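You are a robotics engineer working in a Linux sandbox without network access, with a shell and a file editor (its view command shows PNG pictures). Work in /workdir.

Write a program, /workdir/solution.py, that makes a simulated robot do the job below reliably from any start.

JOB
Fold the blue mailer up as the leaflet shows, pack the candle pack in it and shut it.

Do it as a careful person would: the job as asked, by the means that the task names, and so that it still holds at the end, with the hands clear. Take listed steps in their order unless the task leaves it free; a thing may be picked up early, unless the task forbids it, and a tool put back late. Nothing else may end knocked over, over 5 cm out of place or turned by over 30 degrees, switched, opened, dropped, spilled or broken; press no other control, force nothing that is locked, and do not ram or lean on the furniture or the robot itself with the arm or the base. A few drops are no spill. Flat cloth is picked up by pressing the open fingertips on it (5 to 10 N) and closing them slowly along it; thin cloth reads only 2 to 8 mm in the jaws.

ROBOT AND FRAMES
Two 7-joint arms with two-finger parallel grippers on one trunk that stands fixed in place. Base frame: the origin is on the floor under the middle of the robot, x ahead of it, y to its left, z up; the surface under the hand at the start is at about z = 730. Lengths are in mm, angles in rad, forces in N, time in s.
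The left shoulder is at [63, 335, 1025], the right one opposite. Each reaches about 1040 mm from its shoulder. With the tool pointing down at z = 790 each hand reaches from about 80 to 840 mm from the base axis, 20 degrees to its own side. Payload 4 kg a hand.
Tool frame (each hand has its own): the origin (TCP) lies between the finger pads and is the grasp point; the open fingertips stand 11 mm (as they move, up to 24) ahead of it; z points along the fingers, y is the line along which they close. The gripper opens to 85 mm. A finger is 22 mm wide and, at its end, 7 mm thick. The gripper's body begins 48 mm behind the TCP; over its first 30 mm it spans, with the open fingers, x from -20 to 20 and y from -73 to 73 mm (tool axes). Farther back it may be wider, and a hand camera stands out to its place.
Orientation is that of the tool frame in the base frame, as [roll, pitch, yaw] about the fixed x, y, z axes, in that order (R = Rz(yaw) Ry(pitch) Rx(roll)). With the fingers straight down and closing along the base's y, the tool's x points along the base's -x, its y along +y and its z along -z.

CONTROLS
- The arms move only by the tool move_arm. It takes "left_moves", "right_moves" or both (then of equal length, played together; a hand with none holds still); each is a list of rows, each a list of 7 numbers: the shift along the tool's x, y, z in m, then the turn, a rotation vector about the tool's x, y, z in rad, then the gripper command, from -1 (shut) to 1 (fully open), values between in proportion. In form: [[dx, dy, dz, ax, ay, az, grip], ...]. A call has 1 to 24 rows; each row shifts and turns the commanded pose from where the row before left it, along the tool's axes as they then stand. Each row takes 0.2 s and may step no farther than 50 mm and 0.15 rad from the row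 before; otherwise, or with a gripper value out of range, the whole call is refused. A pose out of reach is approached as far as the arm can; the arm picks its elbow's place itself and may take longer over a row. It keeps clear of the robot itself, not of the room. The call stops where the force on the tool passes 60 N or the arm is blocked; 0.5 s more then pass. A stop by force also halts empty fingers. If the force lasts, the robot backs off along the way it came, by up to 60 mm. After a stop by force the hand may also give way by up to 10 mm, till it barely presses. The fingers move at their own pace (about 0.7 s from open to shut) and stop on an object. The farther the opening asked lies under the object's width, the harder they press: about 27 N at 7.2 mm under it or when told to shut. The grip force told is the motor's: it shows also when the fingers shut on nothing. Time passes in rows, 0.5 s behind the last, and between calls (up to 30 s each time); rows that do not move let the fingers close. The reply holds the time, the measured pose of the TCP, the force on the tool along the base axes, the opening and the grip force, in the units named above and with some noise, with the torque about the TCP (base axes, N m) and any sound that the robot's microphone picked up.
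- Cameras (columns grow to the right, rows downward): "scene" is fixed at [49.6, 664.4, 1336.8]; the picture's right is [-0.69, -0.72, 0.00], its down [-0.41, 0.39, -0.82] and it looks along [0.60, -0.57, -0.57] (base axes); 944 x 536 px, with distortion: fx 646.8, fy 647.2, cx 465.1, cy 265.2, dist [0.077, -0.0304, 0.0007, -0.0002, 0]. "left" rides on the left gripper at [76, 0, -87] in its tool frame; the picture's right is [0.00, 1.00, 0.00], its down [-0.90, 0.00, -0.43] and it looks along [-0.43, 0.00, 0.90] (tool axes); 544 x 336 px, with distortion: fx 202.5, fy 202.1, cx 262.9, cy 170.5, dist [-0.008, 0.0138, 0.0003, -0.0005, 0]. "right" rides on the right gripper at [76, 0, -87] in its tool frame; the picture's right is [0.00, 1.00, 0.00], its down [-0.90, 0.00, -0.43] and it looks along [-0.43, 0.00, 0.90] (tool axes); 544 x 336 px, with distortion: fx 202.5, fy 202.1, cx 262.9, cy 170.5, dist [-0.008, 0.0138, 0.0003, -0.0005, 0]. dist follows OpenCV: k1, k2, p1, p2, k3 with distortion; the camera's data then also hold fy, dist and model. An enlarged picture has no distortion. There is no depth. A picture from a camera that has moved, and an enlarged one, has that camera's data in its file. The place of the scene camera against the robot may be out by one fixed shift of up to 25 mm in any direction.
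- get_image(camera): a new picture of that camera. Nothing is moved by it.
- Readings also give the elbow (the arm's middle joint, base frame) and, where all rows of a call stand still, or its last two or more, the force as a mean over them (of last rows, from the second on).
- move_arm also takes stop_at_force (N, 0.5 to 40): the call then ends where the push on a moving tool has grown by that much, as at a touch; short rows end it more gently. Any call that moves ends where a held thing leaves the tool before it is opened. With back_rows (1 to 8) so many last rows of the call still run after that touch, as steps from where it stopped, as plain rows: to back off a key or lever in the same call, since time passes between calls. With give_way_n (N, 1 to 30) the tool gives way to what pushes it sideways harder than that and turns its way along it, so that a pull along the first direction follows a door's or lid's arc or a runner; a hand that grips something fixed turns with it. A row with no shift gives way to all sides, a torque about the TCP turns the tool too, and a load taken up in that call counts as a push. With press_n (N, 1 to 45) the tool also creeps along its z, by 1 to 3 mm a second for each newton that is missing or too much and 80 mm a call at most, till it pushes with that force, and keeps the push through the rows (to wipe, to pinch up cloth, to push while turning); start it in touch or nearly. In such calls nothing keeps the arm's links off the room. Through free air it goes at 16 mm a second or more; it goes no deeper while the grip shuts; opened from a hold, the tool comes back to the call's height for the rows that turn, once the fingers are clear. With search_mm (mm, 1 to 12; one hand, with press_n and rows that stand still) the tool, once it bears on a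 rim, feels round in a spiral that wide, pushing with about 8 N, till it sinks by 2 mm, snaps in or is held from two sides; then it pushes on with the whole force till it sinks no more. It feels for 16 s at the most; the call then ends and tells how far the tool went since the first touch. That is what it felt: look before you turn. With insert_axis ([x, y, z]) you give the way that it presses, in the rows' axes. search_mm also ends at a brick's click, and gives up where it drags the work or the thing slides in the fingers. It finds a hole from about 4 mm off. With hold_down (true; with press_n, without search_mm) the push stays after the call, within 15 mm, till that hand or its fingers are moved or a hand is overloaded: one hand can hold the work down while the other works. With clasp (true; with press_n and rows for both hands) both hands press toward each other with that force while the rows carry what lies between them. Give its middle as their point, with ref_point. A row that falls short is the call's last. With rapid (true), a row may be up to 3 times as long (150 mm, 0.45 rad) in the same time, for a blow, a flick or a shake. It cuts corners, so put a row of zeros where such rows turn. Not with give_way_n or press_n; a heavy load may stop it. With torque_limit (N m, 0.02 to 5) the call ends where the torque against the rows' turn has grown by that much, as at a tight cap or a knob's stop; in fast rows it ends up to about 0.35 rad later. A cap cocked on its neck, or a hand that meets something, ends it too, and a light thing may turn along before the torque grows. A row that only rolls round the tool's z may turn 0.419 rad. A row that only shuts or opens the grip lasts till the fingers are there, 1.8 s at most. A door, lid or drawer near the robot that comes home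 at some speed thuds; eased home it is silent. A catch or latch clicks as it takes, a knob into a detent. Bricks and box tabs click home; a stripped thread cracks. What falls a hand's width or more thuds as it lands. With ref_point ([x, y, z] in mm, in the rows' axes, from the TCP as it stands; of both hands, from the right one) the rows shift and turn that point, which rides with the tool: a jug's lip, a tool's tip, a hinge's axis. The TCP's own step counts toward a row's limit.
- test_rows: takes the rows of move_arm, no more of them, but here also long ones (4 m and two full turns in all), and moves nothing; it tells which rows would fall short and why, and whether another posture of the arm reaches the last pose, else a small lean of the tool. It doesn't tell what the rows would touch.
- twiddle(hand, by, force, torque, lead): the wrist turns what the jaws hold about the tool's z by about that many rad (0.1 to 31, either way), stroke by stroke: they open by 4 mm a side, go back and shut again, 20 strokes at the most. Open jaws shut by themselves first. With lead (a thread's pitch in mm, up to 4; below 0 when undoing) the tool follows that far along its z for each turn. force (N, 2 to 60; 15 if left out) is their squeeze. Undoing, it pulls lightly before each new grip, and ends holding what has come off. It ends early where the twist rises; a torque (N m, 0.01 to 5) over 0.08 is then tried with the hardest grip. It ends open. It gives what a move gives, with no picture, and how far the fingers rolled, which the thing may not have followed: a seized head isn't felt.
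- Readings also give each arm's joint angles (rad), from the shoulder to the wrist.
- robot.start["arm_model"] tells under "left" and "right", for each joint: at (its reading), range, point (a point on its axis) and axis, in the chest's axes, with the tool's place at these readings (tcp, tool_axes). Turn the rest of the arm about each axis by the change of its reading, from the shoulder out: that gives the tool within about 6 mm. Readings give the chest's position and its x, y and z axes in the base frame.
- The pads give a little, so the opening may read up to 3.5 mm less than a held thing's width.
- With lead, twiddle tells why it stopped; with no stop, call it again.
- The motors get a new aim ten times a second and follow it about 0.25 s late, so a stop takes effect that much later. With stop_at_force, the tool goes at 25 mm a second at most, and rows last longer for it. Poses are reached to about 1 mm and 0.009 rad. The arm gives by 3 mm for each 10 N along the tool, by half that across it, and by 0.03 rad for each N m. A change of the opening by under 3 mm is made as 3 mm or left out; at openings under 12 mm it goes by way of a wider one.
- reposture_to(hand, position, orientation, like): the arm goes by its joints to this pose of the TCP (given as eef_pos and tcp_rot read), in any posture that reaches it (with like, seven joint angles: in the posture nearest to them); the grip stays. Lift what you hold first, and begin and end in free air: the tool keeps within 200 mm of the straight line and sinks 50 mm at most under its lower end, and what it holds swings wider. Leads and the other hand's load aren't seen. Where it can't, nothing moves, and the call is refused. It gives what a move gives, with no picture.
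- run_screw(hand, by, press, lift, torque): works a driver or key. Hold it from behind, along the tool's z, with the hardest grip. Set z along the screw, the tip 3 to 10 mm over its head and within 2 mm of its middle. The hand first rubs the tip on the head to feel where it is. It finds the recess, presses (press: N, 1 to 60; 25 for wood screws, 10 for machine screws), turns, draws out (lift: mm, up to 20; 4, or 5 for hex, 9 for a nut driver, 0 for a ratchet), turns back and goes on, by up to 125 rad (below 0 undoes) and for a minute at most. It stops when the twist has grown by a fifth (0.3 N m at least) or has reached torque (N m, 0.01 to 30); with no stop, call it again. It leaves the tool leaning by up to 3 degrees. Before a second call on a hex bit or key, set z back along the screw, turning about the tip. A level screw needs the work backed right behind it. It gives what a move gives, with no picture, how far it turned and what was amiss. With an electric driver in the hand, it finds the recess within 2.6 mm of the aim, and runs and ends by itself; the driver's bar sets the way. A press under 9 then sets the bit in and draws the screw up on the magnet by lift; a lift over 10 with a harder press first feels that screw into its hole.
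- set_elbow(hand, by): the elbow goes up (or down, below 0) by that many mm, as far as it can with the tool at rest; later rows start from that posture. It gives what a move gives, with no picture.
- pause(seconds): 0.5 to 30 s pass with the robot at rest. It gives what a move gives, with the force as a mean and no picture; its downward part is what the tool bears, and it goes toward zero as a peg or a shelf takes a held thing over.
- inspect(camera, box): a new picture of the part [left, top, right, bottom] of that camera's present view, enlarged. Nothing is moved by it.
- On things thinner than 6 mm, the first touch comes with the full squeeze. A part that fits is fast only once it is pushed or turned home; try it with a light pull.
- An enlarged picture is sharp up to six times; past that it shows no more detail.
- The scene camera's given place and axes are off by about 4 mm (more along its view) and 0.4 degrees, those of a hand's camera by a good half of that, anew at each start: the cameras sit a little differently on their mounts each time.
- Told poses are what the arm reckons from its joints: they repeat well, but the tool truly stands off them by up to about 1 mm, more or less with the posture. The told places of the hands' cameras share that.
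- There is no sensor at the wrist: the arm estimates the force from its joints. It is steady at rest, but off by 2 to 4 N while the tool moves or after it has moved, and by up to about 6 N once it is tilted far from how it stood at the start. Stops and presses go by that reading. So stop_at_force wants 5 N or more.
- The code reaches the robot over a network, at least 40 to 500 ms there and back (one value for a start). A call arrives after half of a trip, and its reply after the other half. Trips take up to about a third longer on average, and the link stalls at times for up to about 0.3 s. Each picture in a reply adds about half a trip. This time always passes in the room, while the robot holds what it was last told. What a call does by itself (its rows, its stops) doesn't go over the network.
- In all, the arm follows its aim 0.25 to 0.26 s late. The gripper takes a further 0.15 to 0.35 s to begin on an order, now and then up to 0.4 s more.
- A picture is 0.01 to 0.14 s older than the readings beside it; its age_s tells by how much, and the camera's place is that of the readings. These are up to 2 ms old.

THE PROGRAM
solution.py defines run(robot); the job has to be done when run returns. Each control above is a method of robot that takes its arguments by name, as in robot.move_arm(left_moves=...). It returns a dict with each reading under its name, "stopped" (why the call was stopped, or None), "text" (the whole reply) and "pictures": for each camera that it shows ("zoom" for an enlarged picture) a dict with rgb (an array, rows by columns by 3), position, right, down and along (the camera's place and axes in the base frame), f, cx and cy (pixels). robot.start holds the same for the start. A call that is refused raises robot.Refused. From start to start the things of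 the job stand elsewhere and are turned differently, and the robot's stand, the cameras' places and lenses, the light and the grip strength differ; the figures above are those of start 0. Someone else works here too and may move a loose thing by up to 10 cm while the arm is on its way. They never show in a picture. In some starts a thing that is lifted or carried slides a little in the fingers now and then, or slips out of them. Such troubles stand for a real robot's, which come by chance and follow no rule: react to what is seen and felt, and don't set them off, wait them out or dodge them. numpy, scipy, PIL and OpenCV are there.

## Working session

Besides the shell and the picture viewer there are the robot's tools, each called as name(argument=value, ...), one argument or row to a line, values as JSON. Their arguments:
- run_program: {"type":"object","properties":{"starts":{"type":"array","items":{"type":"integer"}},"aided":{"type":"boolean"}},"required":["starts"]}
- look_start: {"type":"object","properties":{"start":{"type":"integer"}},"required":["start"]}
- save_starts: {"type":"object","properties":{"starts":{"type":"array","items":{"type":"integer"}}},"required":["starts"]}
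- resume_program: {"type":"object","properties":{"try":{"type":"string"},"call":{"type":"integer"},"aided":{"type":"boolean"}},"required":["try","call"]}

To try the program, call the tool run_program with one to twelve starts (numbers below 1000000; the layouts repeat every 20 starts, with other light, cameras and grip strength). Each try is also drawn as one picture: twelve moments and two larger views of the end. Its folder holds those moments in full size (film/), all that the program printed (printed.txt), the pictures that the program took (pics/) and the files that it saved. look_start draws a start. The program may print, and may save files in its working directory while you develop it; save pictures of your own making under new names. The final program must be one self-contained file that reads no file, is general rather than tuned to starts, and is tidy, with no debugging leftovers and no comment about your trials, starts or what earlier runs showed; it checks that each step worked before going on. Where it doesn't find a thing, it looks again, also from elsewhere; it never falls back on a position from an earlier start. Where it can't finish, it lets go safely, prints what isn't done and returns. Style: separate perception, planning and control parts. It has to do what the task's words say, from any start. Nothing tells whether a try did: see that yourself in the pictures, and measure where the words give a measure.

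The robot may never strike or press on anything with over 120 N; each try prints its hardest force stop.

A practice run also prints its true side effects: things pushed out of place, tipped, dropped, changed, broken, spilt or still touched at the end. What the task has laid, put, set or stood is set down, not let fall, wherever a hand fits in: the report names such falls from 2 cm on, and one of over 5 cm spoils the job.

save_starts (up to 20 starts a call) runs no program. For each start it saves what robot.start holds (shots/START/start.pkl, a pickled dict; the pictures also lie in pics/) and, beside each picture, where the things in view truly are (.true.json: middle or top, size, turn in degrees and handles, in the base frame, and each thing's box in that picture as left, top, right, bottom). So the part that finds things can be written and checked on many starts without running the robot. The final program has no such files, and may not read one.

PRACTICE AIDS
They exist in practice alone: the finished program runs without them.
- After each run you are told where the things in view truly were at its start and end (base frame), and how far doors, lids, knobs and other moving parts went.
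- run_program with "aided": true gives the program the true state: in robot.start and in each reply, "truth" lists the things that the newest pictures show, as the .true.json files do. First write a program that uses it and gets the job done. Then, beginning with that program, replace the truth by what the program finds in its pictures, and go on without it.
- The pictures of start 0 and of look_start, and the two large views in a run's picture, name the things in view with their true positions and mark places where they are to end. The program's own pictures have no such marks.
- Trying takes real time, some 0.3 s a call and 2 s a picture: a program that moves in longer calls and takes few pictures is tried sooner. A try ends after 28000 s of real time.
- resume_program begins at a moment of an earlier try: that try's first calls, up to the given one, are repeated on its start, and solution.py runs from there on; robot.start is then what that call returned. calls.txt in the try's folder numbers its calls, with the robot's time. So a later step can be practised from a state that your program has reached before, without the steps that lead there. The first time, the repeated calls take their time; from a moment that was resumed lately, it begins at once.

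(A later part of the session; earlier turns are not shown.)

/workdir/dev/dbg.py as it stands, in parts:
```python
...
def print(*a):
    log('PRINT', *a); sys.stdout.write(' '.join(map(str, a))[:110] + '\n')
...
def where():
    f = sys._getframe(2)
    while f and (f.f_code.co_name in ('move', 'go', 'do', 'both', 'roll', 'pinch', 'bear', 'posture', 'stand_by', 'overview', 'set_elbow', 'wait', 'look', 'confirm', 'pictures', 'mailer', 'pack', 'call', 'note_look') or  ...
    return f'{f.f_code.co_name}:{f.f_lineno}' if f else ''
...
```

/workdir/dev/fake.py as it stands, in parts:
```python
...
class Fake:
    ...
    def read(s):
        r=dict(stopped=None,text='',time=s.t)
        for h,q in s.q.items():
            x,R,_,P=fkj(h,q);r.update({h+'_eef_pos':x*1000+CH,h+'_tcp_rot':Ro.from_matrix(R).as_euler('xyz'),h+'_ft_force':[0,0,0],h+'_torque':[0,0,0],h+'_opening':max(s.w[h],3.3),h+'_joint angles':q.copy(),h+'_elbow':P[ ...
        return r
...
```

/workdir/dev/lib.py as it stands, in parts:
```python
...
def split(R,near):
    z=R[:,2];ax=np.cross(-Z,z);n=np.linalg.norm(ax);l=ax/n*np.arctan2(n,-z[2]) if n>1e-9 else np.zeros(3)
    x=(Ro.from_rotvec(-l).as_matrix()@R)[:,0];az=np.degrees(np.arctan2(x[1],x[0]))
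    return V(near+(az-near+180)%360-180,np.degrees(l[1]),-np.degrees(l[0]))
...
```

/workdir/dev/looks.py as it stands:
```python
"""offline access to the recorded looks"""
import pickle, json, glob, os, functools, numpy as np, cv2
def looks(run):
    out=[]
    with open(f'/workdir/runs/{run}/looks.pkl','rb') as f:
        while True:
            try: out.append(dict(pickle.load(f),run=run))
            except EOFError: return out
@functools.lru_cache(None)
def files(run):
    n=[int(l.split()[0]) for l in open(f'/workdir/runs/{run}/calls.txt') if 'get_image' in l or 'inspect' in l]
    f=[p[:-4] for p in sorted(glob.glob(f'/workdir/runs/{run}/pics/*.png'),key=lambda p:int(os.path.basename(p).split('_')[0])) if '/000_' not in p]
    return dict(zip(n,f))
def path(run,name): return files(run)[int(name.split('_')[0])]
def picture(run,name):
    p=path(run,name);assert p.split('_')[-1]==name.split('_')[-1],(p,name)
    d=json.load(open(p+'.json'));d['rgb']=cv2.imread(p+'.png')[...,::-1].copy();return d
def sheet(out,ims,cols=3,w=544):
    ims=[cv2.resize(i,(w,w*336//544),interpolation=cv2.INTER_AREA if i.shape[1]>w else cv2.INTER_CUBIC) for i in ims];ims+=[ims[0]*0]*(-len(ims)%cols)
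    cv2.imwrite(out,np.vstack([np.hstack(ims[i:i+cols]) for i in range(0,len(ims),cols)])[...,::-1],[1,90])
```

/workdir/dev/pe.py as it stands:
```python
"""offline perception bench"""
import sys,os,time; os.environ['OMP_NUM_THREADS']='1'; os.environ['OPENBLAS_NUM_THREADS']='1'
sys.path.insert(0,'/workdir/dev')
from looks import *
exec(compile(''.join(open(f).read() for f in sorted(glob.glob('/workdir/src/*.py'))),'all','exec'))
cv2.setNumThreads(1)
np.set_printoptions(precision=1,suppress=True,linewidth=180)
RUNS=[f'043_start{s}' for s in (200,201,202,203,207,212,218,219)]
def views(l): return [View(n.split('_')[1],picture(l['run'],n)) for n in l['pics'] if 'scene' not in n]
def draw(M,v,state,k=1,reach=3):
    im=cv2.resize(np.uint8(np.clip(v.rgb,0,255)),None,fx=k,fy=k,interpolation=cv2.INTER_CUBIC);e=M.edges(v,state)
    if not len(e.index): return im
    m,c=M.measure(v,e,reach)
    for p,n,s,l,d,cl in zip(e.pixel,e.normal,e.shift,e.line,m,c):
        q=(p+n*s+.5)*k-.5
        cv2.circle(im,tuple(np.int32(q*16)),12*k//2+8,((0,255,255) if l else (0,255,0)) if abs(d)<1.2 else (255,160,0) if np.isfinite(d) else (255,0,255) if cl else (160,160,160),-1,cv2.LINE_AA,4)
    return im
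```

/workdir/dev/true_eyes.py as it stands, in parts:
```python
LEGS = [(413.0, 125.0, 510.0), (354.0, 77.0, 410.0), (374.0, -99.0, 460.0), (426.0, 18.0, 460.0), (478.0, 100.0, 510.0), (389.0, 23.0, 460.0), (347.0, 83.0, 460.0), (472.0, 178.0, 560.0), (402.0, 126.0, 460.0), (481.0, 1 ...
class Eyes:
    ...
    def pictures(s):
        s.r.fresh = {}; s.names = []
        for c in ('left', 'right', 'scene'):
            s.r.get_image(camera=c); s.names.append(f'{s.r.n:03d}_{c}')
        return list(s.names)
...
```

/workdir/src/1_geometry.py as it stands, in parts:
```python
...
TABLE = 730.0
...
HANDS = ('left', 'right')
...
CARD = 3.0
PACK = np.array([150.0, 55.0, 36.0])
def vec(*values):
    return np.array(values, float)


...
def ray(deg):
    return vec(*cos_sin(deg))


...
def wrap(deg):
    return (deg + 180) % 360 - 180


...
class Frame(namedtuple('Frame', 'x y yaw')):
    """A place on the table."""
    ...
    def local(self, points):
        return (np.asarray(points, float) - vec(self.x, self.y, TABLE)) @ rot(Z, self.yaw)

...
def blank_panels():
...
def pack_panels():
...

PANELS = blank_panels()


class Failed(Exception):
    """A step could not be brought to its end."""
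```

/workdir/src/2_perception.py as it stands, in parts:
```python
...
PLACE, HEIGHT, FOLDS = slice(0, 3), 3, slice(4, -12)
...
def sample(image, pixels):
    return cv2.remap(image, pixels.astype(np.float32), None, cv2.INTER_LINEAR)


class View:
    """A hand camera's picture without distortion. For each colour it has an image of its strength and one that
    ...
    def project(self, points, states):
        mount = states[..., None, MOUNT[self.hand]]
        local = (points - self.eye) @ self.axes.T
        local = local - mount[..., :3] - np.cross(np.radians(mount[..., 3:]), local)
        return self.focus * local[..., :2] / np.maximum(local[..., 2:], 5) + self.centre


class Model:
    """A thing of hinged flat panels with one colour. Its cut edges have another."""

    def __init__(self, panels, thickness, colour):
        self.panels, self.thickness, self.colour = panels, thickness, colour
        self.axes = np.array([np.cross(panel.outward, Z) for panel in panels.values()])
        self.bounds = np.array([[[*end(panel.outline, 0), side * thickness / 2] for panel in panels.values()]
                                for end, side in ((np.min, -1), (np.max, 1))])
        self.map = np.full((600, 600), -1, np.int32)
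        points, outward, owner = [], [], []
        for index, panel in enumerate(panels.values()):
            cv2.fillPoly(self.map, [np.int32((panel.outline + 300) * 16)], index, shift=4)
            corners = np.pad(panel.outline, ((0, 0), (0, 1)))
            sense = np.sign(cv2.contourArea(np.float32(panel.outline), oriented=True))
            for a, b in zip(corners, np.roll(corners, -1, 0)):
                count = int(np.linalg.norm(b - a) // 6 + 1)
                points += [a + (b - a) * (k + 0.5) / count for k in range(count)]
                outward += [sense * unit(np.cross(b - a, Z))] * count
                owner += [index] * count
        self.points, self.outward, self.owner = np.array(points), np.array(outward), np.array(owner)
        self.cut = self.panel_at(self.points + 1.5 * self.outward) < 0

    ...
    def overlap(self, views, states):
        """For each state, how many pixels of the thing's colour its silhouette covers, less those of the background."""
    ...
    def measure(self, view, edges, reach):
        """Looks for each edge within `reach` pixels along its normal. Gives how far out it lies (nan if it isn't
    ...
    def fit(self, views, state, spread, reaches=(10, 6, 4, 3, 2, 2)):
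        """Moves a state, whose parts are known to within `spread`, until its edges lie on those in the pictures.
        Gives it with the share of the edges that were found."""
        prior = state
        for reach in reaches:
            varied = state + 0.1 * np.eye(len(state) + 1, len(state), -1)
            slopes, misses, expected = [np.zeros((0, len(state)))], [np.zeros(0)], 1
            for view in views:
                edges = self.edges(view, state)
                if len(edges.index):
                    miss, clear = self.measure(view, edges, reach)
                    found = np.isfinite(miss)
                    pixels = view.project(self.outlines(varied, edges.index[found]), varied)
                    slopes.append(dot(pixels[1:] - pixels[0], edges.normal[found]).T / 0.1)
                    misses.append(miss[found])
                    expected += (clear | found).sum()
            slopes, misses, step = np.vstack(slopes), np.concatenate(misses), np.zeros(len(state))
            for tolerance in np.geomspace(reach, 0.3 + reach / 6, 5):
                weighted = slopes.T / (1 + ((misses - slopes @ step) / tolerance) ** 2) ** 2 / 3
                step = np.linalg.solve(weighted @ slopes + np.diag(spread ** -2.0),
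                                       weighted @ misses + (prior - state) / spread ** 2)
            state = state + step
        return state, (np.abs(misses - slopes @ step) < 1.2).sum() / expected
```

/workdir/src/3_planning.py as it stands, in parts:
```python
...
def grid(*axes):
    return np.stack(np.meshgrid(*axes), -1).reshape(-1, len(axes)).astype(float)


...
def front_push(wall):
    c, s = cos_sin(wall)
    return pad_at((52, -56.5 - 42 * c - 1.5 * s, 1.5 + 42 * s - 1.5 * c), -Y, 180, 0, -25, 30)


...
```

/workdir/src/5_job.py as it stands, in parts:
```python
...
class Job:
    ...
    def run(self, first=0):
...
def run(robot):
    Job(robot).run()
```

```bash
cd /workdir
python3 - <<'E'
s=open('src/2_perception.py').read()
s=s.rstrip('\n')+'''

    def search(self, views, state, places):
        """The state moved to where its silhouette fits best, beginning from the best of the given places."""
        for size in (16, 16, 8, 8, 4, 0):
            states = np.tile(state, (len(places), 1))
            states[:, PLACE] = places
            state = states[np.argmax(self.overlap(views, states))]
            places = state[PLACE] + grid(*np.outer((1, 1, 0.4), (-size, 0, size)))
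        return state

    def support(self, views, state):
        """For each panel, how many of its edge points and those of the panels that hang on it are found, and how
        many are plainly not there."""
        counts = np.zeros((2, len(self.panels)))
        for view in views:
            edges = self.edges(view, state)
            if len(edges.index):
                miss, clear = self.measure(view, edges, 2)
                for count, points in zip(counts, (np.isfinite(miss), np.isnan(miss) & clear)):
                    count += np.bincount(self.owner[edges.index[points]], minlength=len(count))
        return counts @ self.hangs_on

    def refold(self, views, state):
        """The state with each fold that the pictures speak against set to the angle that they bear out best."""
        found, missing = self.support(views, state)
        for index, name in enumerate(self.panels):
            if name in self.swings and missing[index] > 5 + 0.6 * found[index]:
                states = np.tile(state, (len(self.swings[name]), 1))
                states[:, FOLDS][:, index] = self.swings[name]
                supports = np.array([self.support(views, state) for state in states])
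                scores = supports[:, 0, index] - supports[:, 1, index] / 2
                if scores.max() > max(found[index] - missing[index] / 2 + 8, 4):
                    state, (found, missing) = states[np.argmax(scores)], supports[np.argmax(scores)]
        return state


class Eyes:
    """Finds the mailer, the pack and the free part of the table with the two hand cameras."""

    MOUNT_ERROR = np.tile(np.repeat((2.0, 0.25), 3), 2)
    POSE_ERROR = MOUNT_ERROR / 5

    def __init__(self, robot):
        self.robot, self.mounts = robot, np.zeros(12)
        self.card, self.candles = Model(PANELS, CARD, 'blue', SWINGS), Model(pack_panels(), 0.1, 'yellow')

    def views(self):
        return [View(hand, self.robot.get_image(camera=hand)['pictures'][hand]) for hand in HANDS]

    def mailer(self, views, box, folds, places=()):
        """The mailer's place and folds, given what they should be; it is searched for if it isn't there."""
        def fit(state):
            loose = np.where(np.abs(state[FOLDS]) < 2, 1, 5)
            return self.card.fit(views, state, np.r_[5, 5, 3, 0.3, 0.3, loose[1:], self.POSE_ERROR])

        expected = self.card.state(box, CARD / 2, folds, self.mounts)
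        state, share = fit(expected)
        if share < 0.7:
            near = np.array(box) + grid(*[np.arange(-120, 121, 24)] * 2, np.arange(-45, 46, 15))
            moved = fit(self.card.search(views, expected, places if len(places) else near))
            state, share = max((state, share), moved, key=lambda result: result[1])
        for _ in range(2):
            refolded = self.card.refold(views, state)
            if refolded is not state:
                state, share = fit(refolded)
        if share < 0.6:
            raise Failed('the mailer is not in sight')
        return Frame(*state[:2], wrap(state[2])), dict(zip(PANELS, state[FOLDS] * (np.abs(state[FOLDS]) > 2)))

    def blank(self, views):
        places = grid(np.arange(280, 641, 30), np.arange(-240, 361, 30), np.arange(-180, 180, 20))
        return self.mailer(views, Frame(*places[0]), FLAT, places)[0]

    def calibrate(self, views, blank):
        """Measures how the cameras sit on their mounts from views of the flat blank from several sides."""
        spread = np.r_[5, 5, 3, 0.01, [0.01] * len(PANELS), self.MOUNT_ERROR]
        state, share = self.card.fit(views, self.card.state(blank, CARD / 2, FLAT, np.zeros(12)), spread)
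        if share < 0.8:
            raise Failed('the views of the blank disagree')
        self.mounts = state[-12:]

    def on_plane(self, views, images, points):
        """What each view's image shows at a grid of points."""
        return np.array([sample(image, view.project(points, self.mounts)) for view, image in zip(views, images)])

    def table_span(self, views, box):
        """The x of the table's front edge and of the leaflet's foot: where the wood ends before and behind the blank."""
        xs, ys = box.x + np.arange(-260, 421, 4), box.y + np.arange(-300, 301, 10)
        points = np.stack(np.broadcast_arrays(xs, ys[:, None], TABLE), -1)
        red, _, blue = np.moveaxis(self.on_plane(views, [view.rgb for view in views], points), -1, 0)
        tint = (blue - red) / (blue + red + 20)
        seen = (red > 55) & (tint < 0.2)
        wood = seen & (tint < 0.55 * np.percentile(tint[seen], 40))
        bare = (seen & ~wood).sum((0, 1)) / (seen.sum((0, 1)) + 1) > 0.35
        before, behind = xs[bare & (xs < box.x - 60)], xs[bare & (xs > box.x + 120)]
        return before.max(initial=xs[0]), behind.min(initial=xs[-1])

    def pack(self, views, bottom=0):
        """The place of the candle pack, whose underside is about that high over the table."""
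        top = bottom + PACK[2]
        points = np.stack(np.meshgrid(np.arange(240, 800, 10), np.arange(-600, 500, 10), TABLE + top), -1)[:, :, 0]
        yellow = self.on_plane(views, [view.kind['yellow'] for view in views], points).clip(0).sum(0)
        spots = points.reshape(-1, 3)[np.argsort(-cv2.blur(yellow, (5, 5)).ravel())[:120:2], :2]
        places = np.array([(*spot, yaw) for spot in spots for yaw in range(0, 180, 20)])
        folds = dict.fromkeys(self.candles.panels, -90) | {'base': 0}
        state = self.candles.search(views, self.candles.state(places[0], top, folds, self.mounts), places)
        held = 5 if bottom > CARD else 0.3
        state, share = self.candles.fit(views, state, np.r_[8, 8, 8, held, held, [0.01] * 4, self.POSE_ERROR])
        if share < 0.4:
            raise Failed('the candle pack is not in sight')
        return Frame(*state[PLACE])


'''
s=s.replace("""colour):
        self.panels, self.thickness, self.colour = panels, thickness, colour
""","""colour, swings=()):
        self.panels, self.thickness, self.colour, self.swings = panels, thickness, colour, swings
        children = np.array([[panel.parent == name for name in panels] for panel in panels.values()])
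        self.hangs_on = np.linalg.inv(np.eye(len(panels)) - children)
""")
s=s.replace("""        Gives it with the share of the edges that were found.\"\"\"
        prior = state""","""        Gives it with the share of the edges that were found.\"\"\"
        prior = state""").replace("np.zeros(0)], 1\n","np.zeros(0)], 10\n")
open('src/2_perception.py','w').write(s)
s=open('src/1_geometry.py').read()
s=s.replace("""PANELS = blank_panels()
""","""PANELS = blank_panels()
FLAT = dict.fromkeys(PANELS, 0.0)
SWINGS = {name: np.arange(-28 if 'ear' in name else -4, 113, 4.0) for name in PANELS if name != 'base'}
""")
open('src/1_geometry.py','w').write(s)
E
cat > dev/p6.py <<'E'
"""whole Eyes on recorded looks; argv[1]: plain | move | chain"""
from pe import *
import multiprocessing as mp
exec(open('/workdir/dev/true_eyes.py').read().split('class')[0])
mode=sys.argv[1];sh=lambda n:''.join(w[0] for w in n.split()) if ' ' in n else n
class Fit:
    pass
def one(run):
    L=looks(run);E=Eyes(None);out=[];rng=np.random.default_rng(int(run[-3:]));last={}
    f0=Model.fit
    def fit(*a,**k): r=f0(*a,**k);last['q']=r[1];last['n']=last.get('n',0)+1;return r
    Model.fit=fit
    for i,l in enumerate(L):
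        V=views(l);T=Frame(*l['box']);t=time.process_time();F={};last['n']=0
        try:
            if l['kind']=='blank': got=blank=E.blank(V)
            elif l['kind']=='calibrate':
                E.calibrate(V,blank);x=min(LEGS,key=lambda l:np.hypot(l[0]-T.x,l[1]-T.y))[2];a,b=E.table_span(V,blank)
                out.append(('span',run[-3:],i,vec(a-x+212,b-x-242,0),last['q'],{},0,0));continue
            elif l['kind']=='pack':
                if mode!='plain' or not l['pack']: continue
                got=E.pack(V,l['bottom']);T=Frame(*l['pack']['centre'][:2],l['pack']['yaw']);got=got._replace(yaw=T.yaw+(got.yaw-T.yaw+90)%180-90)
            else:
                box,folds=Frame(*l['expected'][0]),dict(l['expected'][1])
                if mode=='move':
                    if rng.random()<.6: continue
                    box=Frame(*(np.array(box)+np.r_[ray(rng.uniform(0,360))*rng.uniform(8,100),rng.uniform(-25,25)]))
                if mode=='fold':
                    c=[n for n in l['folds'] if n in SWINGS and 'top' not in n and 'inner' not in n];n=c[rng.integers(len(c))];folds[n]+=rng.uniform(20,70)*(1 if folds[n]<45 else -1)
                got,seen=E.mailer(V,box,folds);F={n:seen[n]-v for n,v in l['folds'].items()}
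            e=np.r_[T.local((got.x,got.y,0))[:2],wrap(got.yaw-T.yaw)]
        except Failed as x: e=np.full(3,999.)
        out.append((l['kind'][0]+' '+l['at'],run[-3:],i,e,last['q'],F,time.process_time()-t,last['n']))
    Model.fit=f0
    return out
if __name__=='__main__':
    with mp.Pool(2) as p: R=sum(p.map(one,sys.argv[2:] or RUNS,1),[])
    pickle.dump(R,open('/tmp/R6.pkl','wb'))
    for at in dict.fromkeys(r[0] for r in R):
        Q=[r for r in R if r[0]==at];bad=[r for r in Q if np.abs(r[3]).max()>(4 if at!='span' else 20)];G=[r for r in Q if not any(r is b for b in bad)] or Q;E=np.array([r[3] for r in G]);F={}
        for r in G:
            for n,v in r[5].items():
                if abs(v)>max(7,abs(F.get(n,(0,))[0])): F[n]=v,f'{r[1]},{r[2]}'
        print(f'{at:20s}',len(Q),'max',np.abs(E).max(0),'q %.2f'%min(r[4] for r in G),'t %.1f'%max(r[6] for r in Q),' '.join(f"{sh(n)}{v:+.0f}@{w}" for n,(v,w) in F.items()),*[f'BAD {r[1]},{r[2]}{r[3].round()}q{r[4]:.2f}' for r in bad[:4]],len(bad) if len(bad)>4 else '')
E
time python3 dev/p6.py plain
```

```text
b blank:1005         8 max [3.7 2.8 0.2] q 0.75 t 2.6  
span                 8 max [2.5 4.5 0. ] q 0.93 t 0.0  
p survey:644         8 max [2.1 1.6 0.5] q 0.46 t 0.4  BAD 200,2[999. 999. 999.]q0.37 BAD 202,2[999. 999. 999.]q0.35 
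m slide_blank:648    8 max [0.7 0.4 0.2] q 0.93 t 0.3  
p slide_blank:649    8 max [2.4 1.6 1.1] q 0.53 t 0.1  BAD 202,4[999. 999. 999.]q0.21 BAD 203,4[999. 999. 999.]q0.32 BAD 212,4[ 25. -47.  88.]q0.50 
m take_ear:676       8 max [0.7 0.6 0.2] q 0.80 t 0.2  
m take_ear:678       8 max [0.8 0.6 0.2] q 0.80 t 0.2  
m slide_blank:660    8 max [0.6 0.6 0.2] q 0.77 t 3.1  
m take_ear:669       8 max [0.7 0.6 0.1] q 0.80 t 2.0  
m raise_back:701     8 max [0.7 0.7 0.2] q 0.87 t 0.2  
m raise_front:708    10 max [0.5 0.4 0.1] q 0.86 t 2.4  
m raise_front:712    10 max [1.3 0.8 0.1] q 0.82 t 1.9  
m raise_front:716    10 max [1.  0.8 0.3] q 0.81 t 0.2  
m turn_ears:736      36 max [1.6 1.3 0.3] q 0.76 t 0.2 lfe-8@207,13 rfe-8@202,13 
m turn_ears:744      15 max [1.6 1.4 0.4] q 0.80 t 0.2  
m hold_front:606     26 max [1.7 1.6 0.3] q 0.80 t 0.2  
m hold_front:608     26 max [1.4 1.7 0.3] q 0.74 t 0.2  
m roll_side:751      14 max [1.4 2.  0.5] q 0.73 t 0.3  
m roll_side:758      14 max [1.8 2.1 0.6] q 0.67 t 2.5 ri+9@200,27 lt+8@202,22 li-11@219,22 
m roll_side:763      14 max [2.5 1.9 0.4] q 0.75 t 0.3  
m put_pack:818       7 max [0.8 1.1 0.3] q 0.89 t 0.2  
p take_pack:841      7 max [2.4 0.8 2.1] q 0.56 t 0.1  BAD 202,30[999. 999. 999.]q0.24 BAD 203,33[-46.  48.  89.]q0.65 BAD 207,31[999. 999. 999.]q0.32 BAD 212,33[999. 999. 999.]q0.20 
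p take_pack:846      7 max [1.8 1.  0.8] q 0.46 t 0.1  BAD 200,31[999. 999. 999.]q0.00 BAD 207,32[999. 999. 999.]q0.29 BAD 212,34[999. 999. 999.]q0.35 
m put_pack:825       7 max [1.7 2.  0.6] q 0.73 t 2.2  
p put_pack:826       7 max [2.  2.1 0.5] q 0.71 t 0.2  
m put_pack:832       7 max [0.9 1.4 0.3] q 0.87 t 0.2  
p put_pack:833       7 max [1.  0.4 0.5] q 0.49 t 0.2  BAD 200,35[999. 999. 999.]q0.29 BAD 202,35[999. 999. 999.]q0.35 BAD 207,36[999. 999. 999.]q0.06 BAD 212,38[999. 999. 999.]q0.17 
m crease_flap:859    7 max [1.8 1.  0.4] q 0.77 t 0.2  
m shut_lid:876       10 max [0.6 0.6 0.5] q 0.76 t 1.9 lid+20@207,44 flap-7@207,44 
m enter_wings:890    7 max [0.6 0.7 0.4] q 0.79 t 3.6  
m enter_flap:909     7 max [1.5 1.7 0.3] q 0.80 t 1.9  
m shut_lid:883       7 max [0.9 1.4 0.4] q 0.89 t 0.3 flap+31@207,43 
m regrip_front:624   2 max [0.4 0.9 0.2] q 0.82 t 0.2  
real	1m23.443s
user	2m31.066s
sys	0m0.789s
```

```bash
cd /workdir && cat > dev/p7.py <<'E'
from pe import *
E=Eyes(None);ims=[]
for a in sys.argv[1:]:
    run,i=a.split(',');l=looks('043_start'+run)[int(i)];v=views(l)[-1];t=l['pack']
    s=E.candles.state((*t['centre'][:2],t['yaw']),t['centre'][2]-730+18,dict.fromkeys(E.candles.panels,-90)|{'base':0},np.zeros(12))
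    c=v.project(np.array([t['centre']],float),s)[0].astype(int);x,y=np.clip(c-(136,84),0,(272,168))
    ims+=[draw(E.candles,v,s,2)[2*y:2*y+336,2*x:2*x+544],np.uint8(np.dstack([v.kind['yellow']*127+127]*3))[y:y+168,x:x+272]]
sheet('/tmp/a.jpg',ims,4,420)
E
python3 dev/p7.py 202,4 203,4 212,4 207,31 200,31 207,32 207,36 212,38 212,33 200,35
```

```text
(no output)
```

View /tmp/a.jpg

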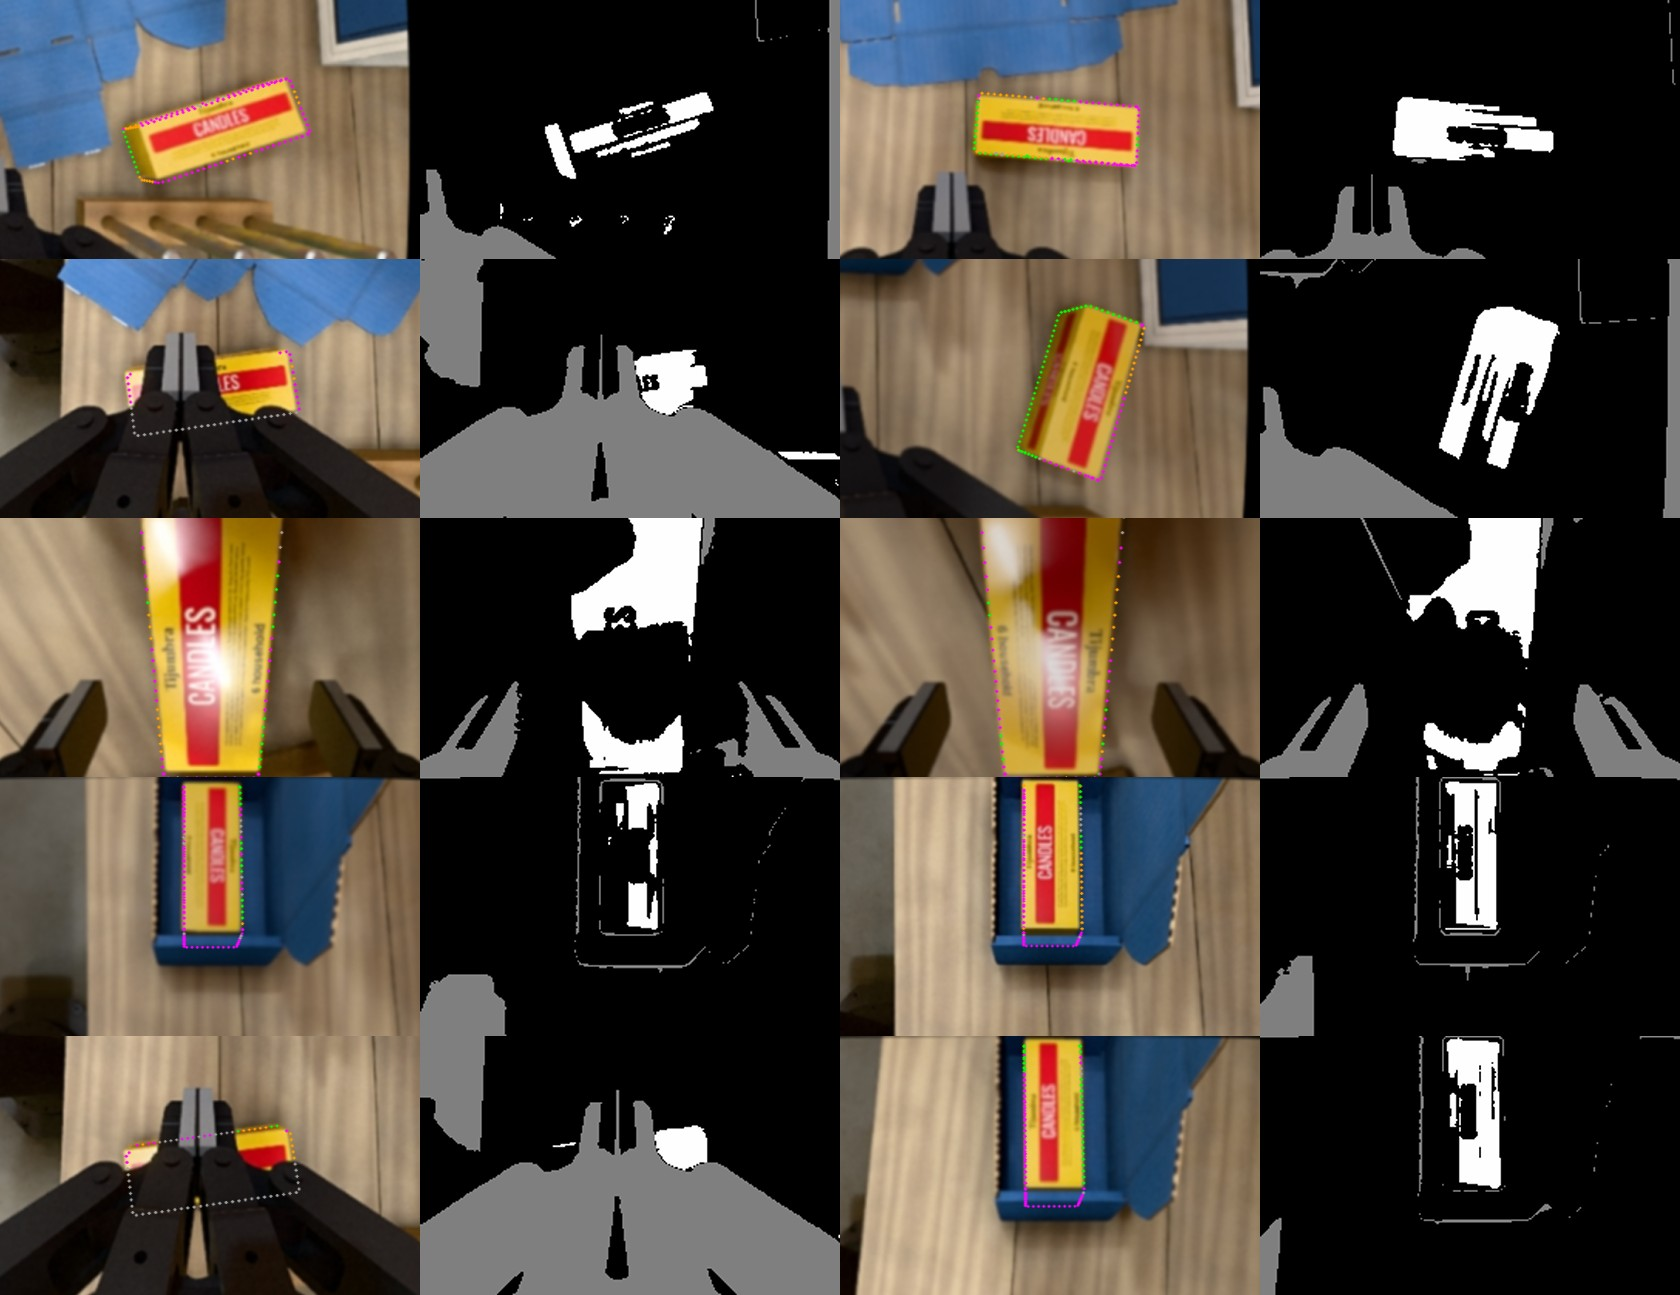

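```bash
cd /workdir && python3 - <<'E'
s=open('src/2_perception.py').read()
s=s.replace("""        tint = (blue - red) / (blue + red + 20)
        is_blue, is_yellow, lit = tint > 0.2, (tint < -0.52) & (red > 90), red > 55
        self.strength = {'blue': blue - red, 'yellow': red - blue}
""","""        yellow = green - blue - 1.3 * (red - green)
        is_blue, lit = blue - red > 0.2 * (blue + red + 20), red > 55
        is_yellow = lit & (red > green) & ((yellow > 0.16 * red) | (yellow < -0.3 * red))
        self.strength = {'blue': blue - red, 'yellow': yellow}
""")
# fit gives the state only
s=s.replace('''until its edges lie on those in the pictures.
        Gives it with the share of the edges that were found."""''','''until its edges lie on those in the pictures."""''')
s=s.replace("slopes, misses, expected = [np.zeros((0, len(state)))], [np.zeros(0)], 10","slopes, misses = [np.zeros((0, len(state)))], [np.zeros(0)]")
s=s.replace("""                    miss, clear = self.measure(view, edges, reach)
                    found""","""                    miss = self.measure(view, edges, reach)[0]
                    found""").replace("""                    expected += (clear | found).sum()
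""","").replace("        return state, (np.abs(misses - slopes @ step) < 1.2).sum() / expected\n","        return state\n")
a=s.index("    def support(")
s=s[:a]+'''    def support(self, views, state):
        """For each panel with those that hang on it: how many edge points are found, missing and hidden."""
        counts = np.zeros((3, len(self.panels)))
        for view in views:
            edges = self.edges(view, state)
            if len(edges.index):
                miss, clear = self.measure(view, edges, 2)
                np.add.at(counts, (np.where(np.abs(miss) < 1.6, 0, np.where(clear, 1, 2)), self.owner[edges.index]), 1)
        return counts @ self.hangs_on

    def agreement(self, views, state):
        found, missing, _ = self.support(views, state)[:, 0]
        return found / (found + missing + 10)

    def refold(self, views, state):
        """The state with each fold that the pictures speak against set to the angle that they bear out best."""
        found, missing, _ = self.support(views, state)
        for index, name in enumerate(self.panels):
            if name in self.swings and missing[index] > 5 + 0.6 * found[index]:
                states = np.tile(state, (len(self.swings[name]), 1))
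                states[:, FOLDS][:, index] = self.swings[name]
                supports = np.array([self.support(views, state) for state in states])
                scores = supports[:, 0, index] - supports[:, 1, index] / 2
                if scores.max() > max(found[index] - missing[index] / 2 + 8, 4):
                    state, (found, missing, _) = states[np.argmax(scores)], supports[np.argmax(scores)]
        return state


class Eyes:
    """Finds the mailer, the pack and the free part of the table with the two hand cameras."""

    MOUNT_ERROR = np.tile(np.repeat((2.0, 0.25), 3), 2)
    POSE_ERROR = MOUNT_ERROR / 5

    def __init__(self, robot):
        self.robot, self.mounts = robot, np.zeros(12)
        self.card, self.candles = Model(PANELS, CARD, 'blue', SWINGS), Model(pack_panels(), 0.1, 'yellow')

    def views(self, hands=HANDS):
        return [View(hand, self.robot.get_image(camera=hand)['pictures'][hand]) for hand in hands]

    def mailer(self, views, box, folds, places=None):
        """The mailer's place and folds, given what they should be; it is searched for if it isn't there."""
        def fit(state):
            loose = np.where(np.abs(state[FOLDS]) < 2, 1, 5)
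            return self.card.fit(views, state, np.r_[5, 5, 3, 0.3, 0.3, loose[1:], self.POSE_ERROR])

        agreement = partial(self.card.agreement, views)
        expected = self.card.state(box, CARD / 2, folds, self.mounts)
        state = fit(expected)
        if agreement(state) < 0.7:
            if places is None:
                places = np.array(box) + grid(*[np.arange(-120, 121, 24)] * 2, np.arange(-45, 46, 15))
            state = max(state, fit(self.card.search(views, expected, places)), key=agreement)
        for _ in range(2):
            refolded = self.card.refold(views, state)
            if refolded is state:
                break
            state = fit(refolded)
        if agreement(state) < 0.6:
            raise Failed('the mailer is not in sight')
        return Frame(*state[:2], wrap(state[2])), dict(zip(PANELS, state[FOLDS] * (np.abs(state[FOLDS]) > 2)))

    def blank(self, views):
        places = grid(np.arange(280, 641, 30), np.arange(-240, 361, 30), np.arange(-180, 180, 20))
        return self.mailer(views, Frame(*places[0]), FLAT, places)[0]

    def calibrate(self, views, blank):
        """Measures how the cameras sit on their mounts from views of the flat blank from several sides."""
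        spread = np.r_[5, 5, 3, 0.01, [0.01] * len(PANELS), self.MOUNT_ERROR]
        state = self.card.fit(views, self.card.state(blank, CARD / 2, FLAT, np.zeros(12)), spread)
        if min(self.card.agreement([view], state) for view in views) < 0.6:
            raise Failed('the views of the blank disagree')
        self.mounts = state[-12:]

    def table_span(self, views, box):
        """The x of the table's front edge and of the leaflet's foot: where the wood ends before and behind the blank."""
        xs, ys = box.x + np.arange(-260, 421, 4), box.y + np.arange(-300, 301, 10)
        points = np.stack(np.broadcast_arrays(xs, ys[:, None], TABLE), -1)
        red, _, blue = np.moveaxis([sample(view.rgb, view.project(points, self.mounts)) for view in views], -1, 0)
        tint = (blue - red) / (blue + red + 20)
        seen = (red > 55) & (tint < 0.2)
        wood = seen & (tint < 0.55 * np.percentile(tint[seen], 40))
        other = (seen & ~wood).sum((0, 1)) / (seen.sum((0, 1)) + 1) > 0.35
        before, behind = xs[other & (xs < box.x - 60)], xs[other & (xs > box.x + 120)]
        return before.max(initial=xs[0]), behind.min(initial=xs[-1])

    def pack(self, view, bottom=0):
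        """The best place for the pack with its underside about that high (None if nothing has its colours), and
        whether enough of its outline shows there."""
        top = bottom + PACK[2]
        points = np.stack(np.meshgrid(np.arange(240, 800, 10), np.arange(-600, 500, 10), TABLE + top), -1)[:, :, 0]
        yellow = cv2.blur(sample(view.kind['yellow'], view.project(points, self.mounts)).clip(0), (5, 5))
        if yellow.max() < 0.3:
            return None, False
        spots = points.reshape(-1, 3)[np.argsort(-yellow.ravel())[:120:2], :2]
        places = np.array([(*spot, yaw) for spot in spots for yaw in range(0, 180, 20)])
        folds = {**dict.fromkeys(self.candles.panels, -90), 'base': 0}
        state = self.candles.search([view], self.candles.state(places[0], top, folds, self.mounts), places)
        held = 5 if bottom > CARD else 0.3
        state = self.candles.fit([view], state, np.r_[8, 8, 8, held, held, [0.01] * 4, self.POSE_ERROR])
        found, *others = self.candles.support([view], state)[:, 0]
        return Frame(*state[PLACE]), found > max(sum(others), 25)


'''
open('src/2_perception.py','w').write(s)
s=open('dev/p6.py').read()
s=s.replace("""    f0=Model.fit
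    def fit(*a,**k): r=f0(*a,**k);last['q']=r[1];last['n']=last.get('n',0)+1;return r
    Model.fit=fit""","""    f0=Model.support
    def fit(*a,**k): r=f0(*a,**k);c=r[:,0];last['q']=c[0]/(c[0]+c[1]+(10 if a[0].colour=='blue' else c[2]+1e-9));last['n']=last.get('n',0)+1;return r
    Model.support=fit""").replace("    Model.fit=f0","    Model.support=f0")
s=s.replace("if mode!='plain' or not l['pack']: continue","if mode not in('plain','pack') or not l['pack']: continue").replace("got=E.pack(V,l['bottom']);","got,ok=E.pack(V[-1],l['bottom'])\n                if not got: raise Failed\n                ")
s=s.replace("""            else:
                box,folds""","""            else:
                if mode=='pack': continue
                box,folds""")
open('dev/p6.py','w').write(s)
E
python3 dev/p6.py pack; python3 dev/p7.py 202,4 203,4 207,31 200,31 207,32 207,36 212,34 218,34
```

```text
b blank:1005         8 max [3.6 2.8 0.2] q 0.89 t 3.1  
span                 8 max [2.5 4.5 0. ] q 0.90 t 0.0  
p survey:644         8 max [2.6 0.8 0.8] q 0.41 t 0.1  BAD 212,2[ 44. -48.  87.]q0.21 
p slide_blank:649    8 max [2.2 0.6 0.9] q 0.70 t 0.1  BAD 212,4[ 38. -54.  78.]q0.06 
p take_pack:841      7 max [1.7 0.5 0.9] q 0.36 t 0.1  BAD 202,30[-0. -5.  3.]q0.27 BAD 203,33[-47.  48. -90.]q0.28 BAD 212,33[  3. -16.   8.]q0.05 
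p take_pack:846      7 max [2.2 1.  0.8] q 0.63 t 0.1  
p put_pack:826       7 max [0.9 1.4 0.4] q 0.69 t 0.1  
p put_pack:833       7 max [16.8  0.8  0.5] q 0.90 t 0.1  BAD 200,35[17.  0. -0.]q0.94 BAD 202,35[11. -0. -0.]q0.96 BAD 203,38[14. -1. -0.]q0.95 BAD 207,36[-14.  -0.  -0.]q0.93 7
```

View /tmp/a.jpg

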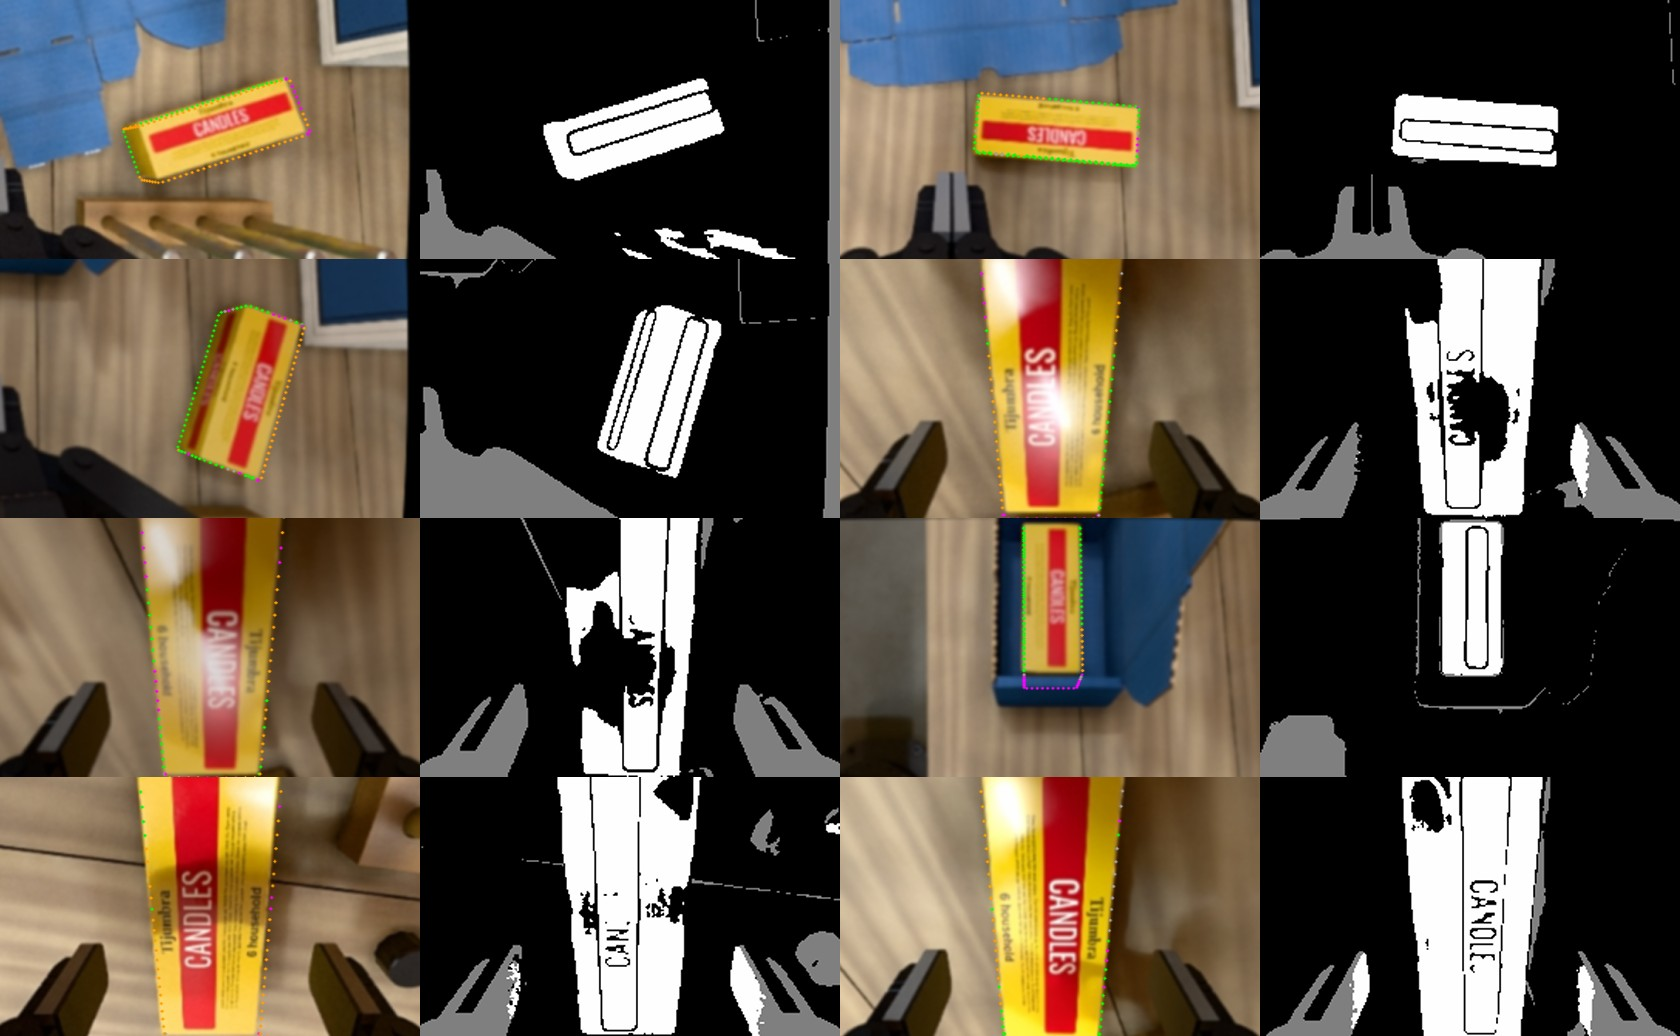

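```bash
cd /workdir && python3 - <<'E'
s=open('src/2_perception.py').read()
s=s.replace("""(yellow < -0.3 * red))
""","""(yellow < -0.3 * red))
        is_yellow = cv2.morphologyEx(np.uint8(is_yellow), cv2.MORPH_CLOSE, np.ones((4, 4))) > 0
""").replace("np.ones((4, 4))","np.ones((5, 5))")
open('src/2_perception.py','w').write(s)
E
time python3 dev/p6.py move | cut -c1-230
```

```text
b blank:1005         8 max [3.6 2.8 0.2] q 0.90 t 3.5  
span                 8 max [2.5 4.5 0. ] q 0.90 t 0.0  
m slide_blank:648    5 max [0.6 0.4 0.2] q 0.93 t 1.0  
m turn_ears:736      16 max [1.5 1.4 0.6] q 0.75 t 0.9 lfe-8@202,13 rfe-7@202,13 
m hold_front:608     11 max [1.1 1.8 0.2] q 0.77 t 0.9  
m turn_ears:744      6 max [1.2 1.5 0.5] q 0.82 t 0.9  
m roll_side:751      4 max [1.4 2.  0.5] q 0.74 t 1.9 lt-31@200,26 
m hold_front:606     8 max [1.4 1.1 0.3] q 0.81 t 0.9  
m put_pack:818       4 max [0.8 0.9 0.3] q 0.90 t 0.8  
m crease_flap:859    2 max [1.6 1.8 0.3] q 0.85 t 0.2  
m shut_lid:876       6 max [0.6 0.7 0.3] q 0.82 t 1.6 lid+20@207,44 flap-7@207,44 
m take_ear:676       1 max [0.2 0.4 0.1] q 0.86 t 0.3  
m take_ear:678       5 max [0.9 0.6 0.1] q 0.83 t 0.9  
m raise_back:701     4 max [0.7 0.6 0.1] q 0.87 t 0.9  
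m raise_front:716    4 max [0.6 0.8 0.2] q 0.85 t 0.9  
m take_ear:669       3 max [0.4 0.7 0.1] q 0.82 t 1.6  
m put_pack:832       3 max [0.9 1.4 0.1] q 0.88 t 0.9  
m enter_wings:890    3 max [0.5 1.  0.3] q 0.86 t 1.9  BAD 212,43[-6. -0.  0.]q0.83 
m enter_flap:909     3 max [0.5 1.3 0.3] q 0.86 t 0.9  
m slide_blank:660    3 max [0.5 0.4 0.1] q 0.78 t 1.8  
m raise_front:708    4 max [0.4 0.3 0.1] q 0.87 t 3.0  
m raise_front:712    5 max [1.2 1.  0.1] q 0.86 t 3.9  
m roll_side:763      2 max [2.  1.9 0. ] q 0.84 t 1.7 lt-28@203,31 
m regrip_front:624   2 max [0.4 1.  0.2] q 0.83 t 0.9  
m roll_side:758      3 max [1.6 1.  0.2] q 0.76 t 1.4  
m put_pack:825       2 max [1.7 1.9 0.5] q 0.83 t 0.9  
m shut_lid:883       2 max [0.1 0.8 0.4] q 0.94 t 1.0  
real	1m16.631s
user	2m12.738s
sys	0m0.617s
```

```bash
cd /workdir && time python3 dev/p6.py fold | cut -c1-250
```

```text
b blank:1005         8 max [3.6 2.8 0.2] q 0.90 t 3.1  
span                 8 max [2.5 4.5 0. ] q 0.90 t 0.0  
m slide_blank:648    8 max [0.6 0.4 0.2] q 0.94 t 2.1 lfe-26@200,3 
m take_ear:676       8 max [0.8 0.6 0.2] q 0.84 t 2.6 rfe+61@219,5 
m take_ear:678       8 max [0.9 0.6 0.2] q 0.83 t 2.5 rfe+54@201,6 front+29@212,6 
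m slide_blank:660    8 max [0.6 0.6 0.2] q 0.77 t 5.1 rfe-15@202,7 lbe-59@203,7 rbe-23@212,7 
m take_ear:669       8 max [0.7 0.8 0.1] q 0.80 t 3.2 lbe-47@201,8 flap+54@202,8 
m raise_back:701     8 max [0.7 0.6 0.2] q 0.85 t 2.6 rfe+30@202,9 
m raise_front:708    10 max [0.6 0.5 0.2] q 0.87 t 3.4 rw+30@203,13 
m raise_front:712    10 max [1.4 0.8 0.1] q 0.86 t 2.8 rw+26@203,11 
m raise_front:716    10 max [1.  0.7 0.3] q 0.83 t 1.7 ro+62@219,12 rfe+37@202,12 rw+65@218,12 rbe+60@212,15 
m turn_ears:736      36 max [1.6 1.5 0.4] q 0.77 t 6.4 rfe-62@200,18 flap+32@203,21 lfe+56@218,13 lo+57@203,17 rbe-20@203,22 lw+27@219,14 rw+36@212,22 lbe+23@219,13 BAD 219,19[999. 999. 999.]q0.42 
m turn_ears:744      15 max [1.5 1.4 0.5] q 0.79 t 2.3 rw+33@200,20 lbe+42@202,15 rfe-48@202,20 ro+45@203,23 lfe+57@218,15 
m hold_front:606     26 max [1.7 1.7 0.3] q 0.78 t 5.0 rw+54@200,24 lo-17@203,27 lw+46@207,16 rfe-61@207,25 lbe-37@207,37 lfe+21@218,16 
m hold_front:608     26 max [1.7 1.6 0.3] q 0.68 t 4.1 lo-39@218,40 lfe+60@201,17 flap+66@201,21 ro+29@202,25 rw+65@207,26 lw+20@212,28 rfe-65@219,25 BAD 202,37[999. 999. 999.]q0.60 
m roll_side:751      14 max [1.6 1.9 0.5] q 0.74 t 4.0 lt-31@200,26 lbe-69@202,26 lfe-24@212,29 
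m roll_side:758      14 max [2.  2.2 0.5] q 0.72 t 6.0 rfe-55@200,27 lt-31@200,27 ri+9@200,27 li-11@219,22 BAD 202,22[999. 999. 999.]q0.41 
m roll_side:763      14 max [2.8 1.8 0.4] q 0.80 t 7.4 lt-34@200,28 ro-22@203,31 rfe-26@207,24 lfe-41@218,31 
m put_pack:818       7 max [0.8 0.9 0.3] q 0.81 t 4.6 rfe-62@200,29 ro-16@218,32 
m put_pack:825       7 max [1.7 1.9 0.3] q 0.81 t 5.1 rbe-65@203,35 BAD 200,32[999. 999. 999.]q0.19 
m put_pack:832       7 max [0.9 1.4 0.2] q 0.79 t 5.3 lo-17@202,34 lbe-49@212,37 rbe-42@218,37 
m crease_flap:859    7 max [1.8 1.4 0.5] q 0.73 t 6.6 rfe-70@200,38 lo-52@203,41 lfe-63@212,41 BAD 207,39[999. 999. 999.]q0.29 BAD 219,38[999. 999. 999.]q0.27 
m shut_lid:876       10 max [1.1 1.  0.6] q 0.71 t 6.7 flap+34@200,39 rw+28@207,40 ro-15@212,42 lfe-93@218,42 lo-15@218,42 
m enter_wings:890    7 max [0.7 0.8 0.3] q 0.80 t 7.6 lbe-59@200,40 rw+53@219,41 lw+58@212,43 BAD 203,43[999. 999. 999.]q0.42 BAD 218,43[999. 999. 999.]q0.50 
m enter_flap:909     7 max [1.5 1.7 0.3] q 0.84 t 3.2 lo-66@202,41 ro-10@203,44 lfe-50@207,42 lw-44@219,42 
m shut_lid:883       7 max [1.9 1.5 0.4] q 0.84 t 5.1 lw-65@218,45 lid-76@202,42 flap-42@202,42 rw-14@203,45 
m regrip_front:624   2 max [0.4 1.  0.2] q 0.81 t 1.8 lw+67@219,39 
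real	4m46.849s
user	8m29.074s
sys	0m0.813s
```

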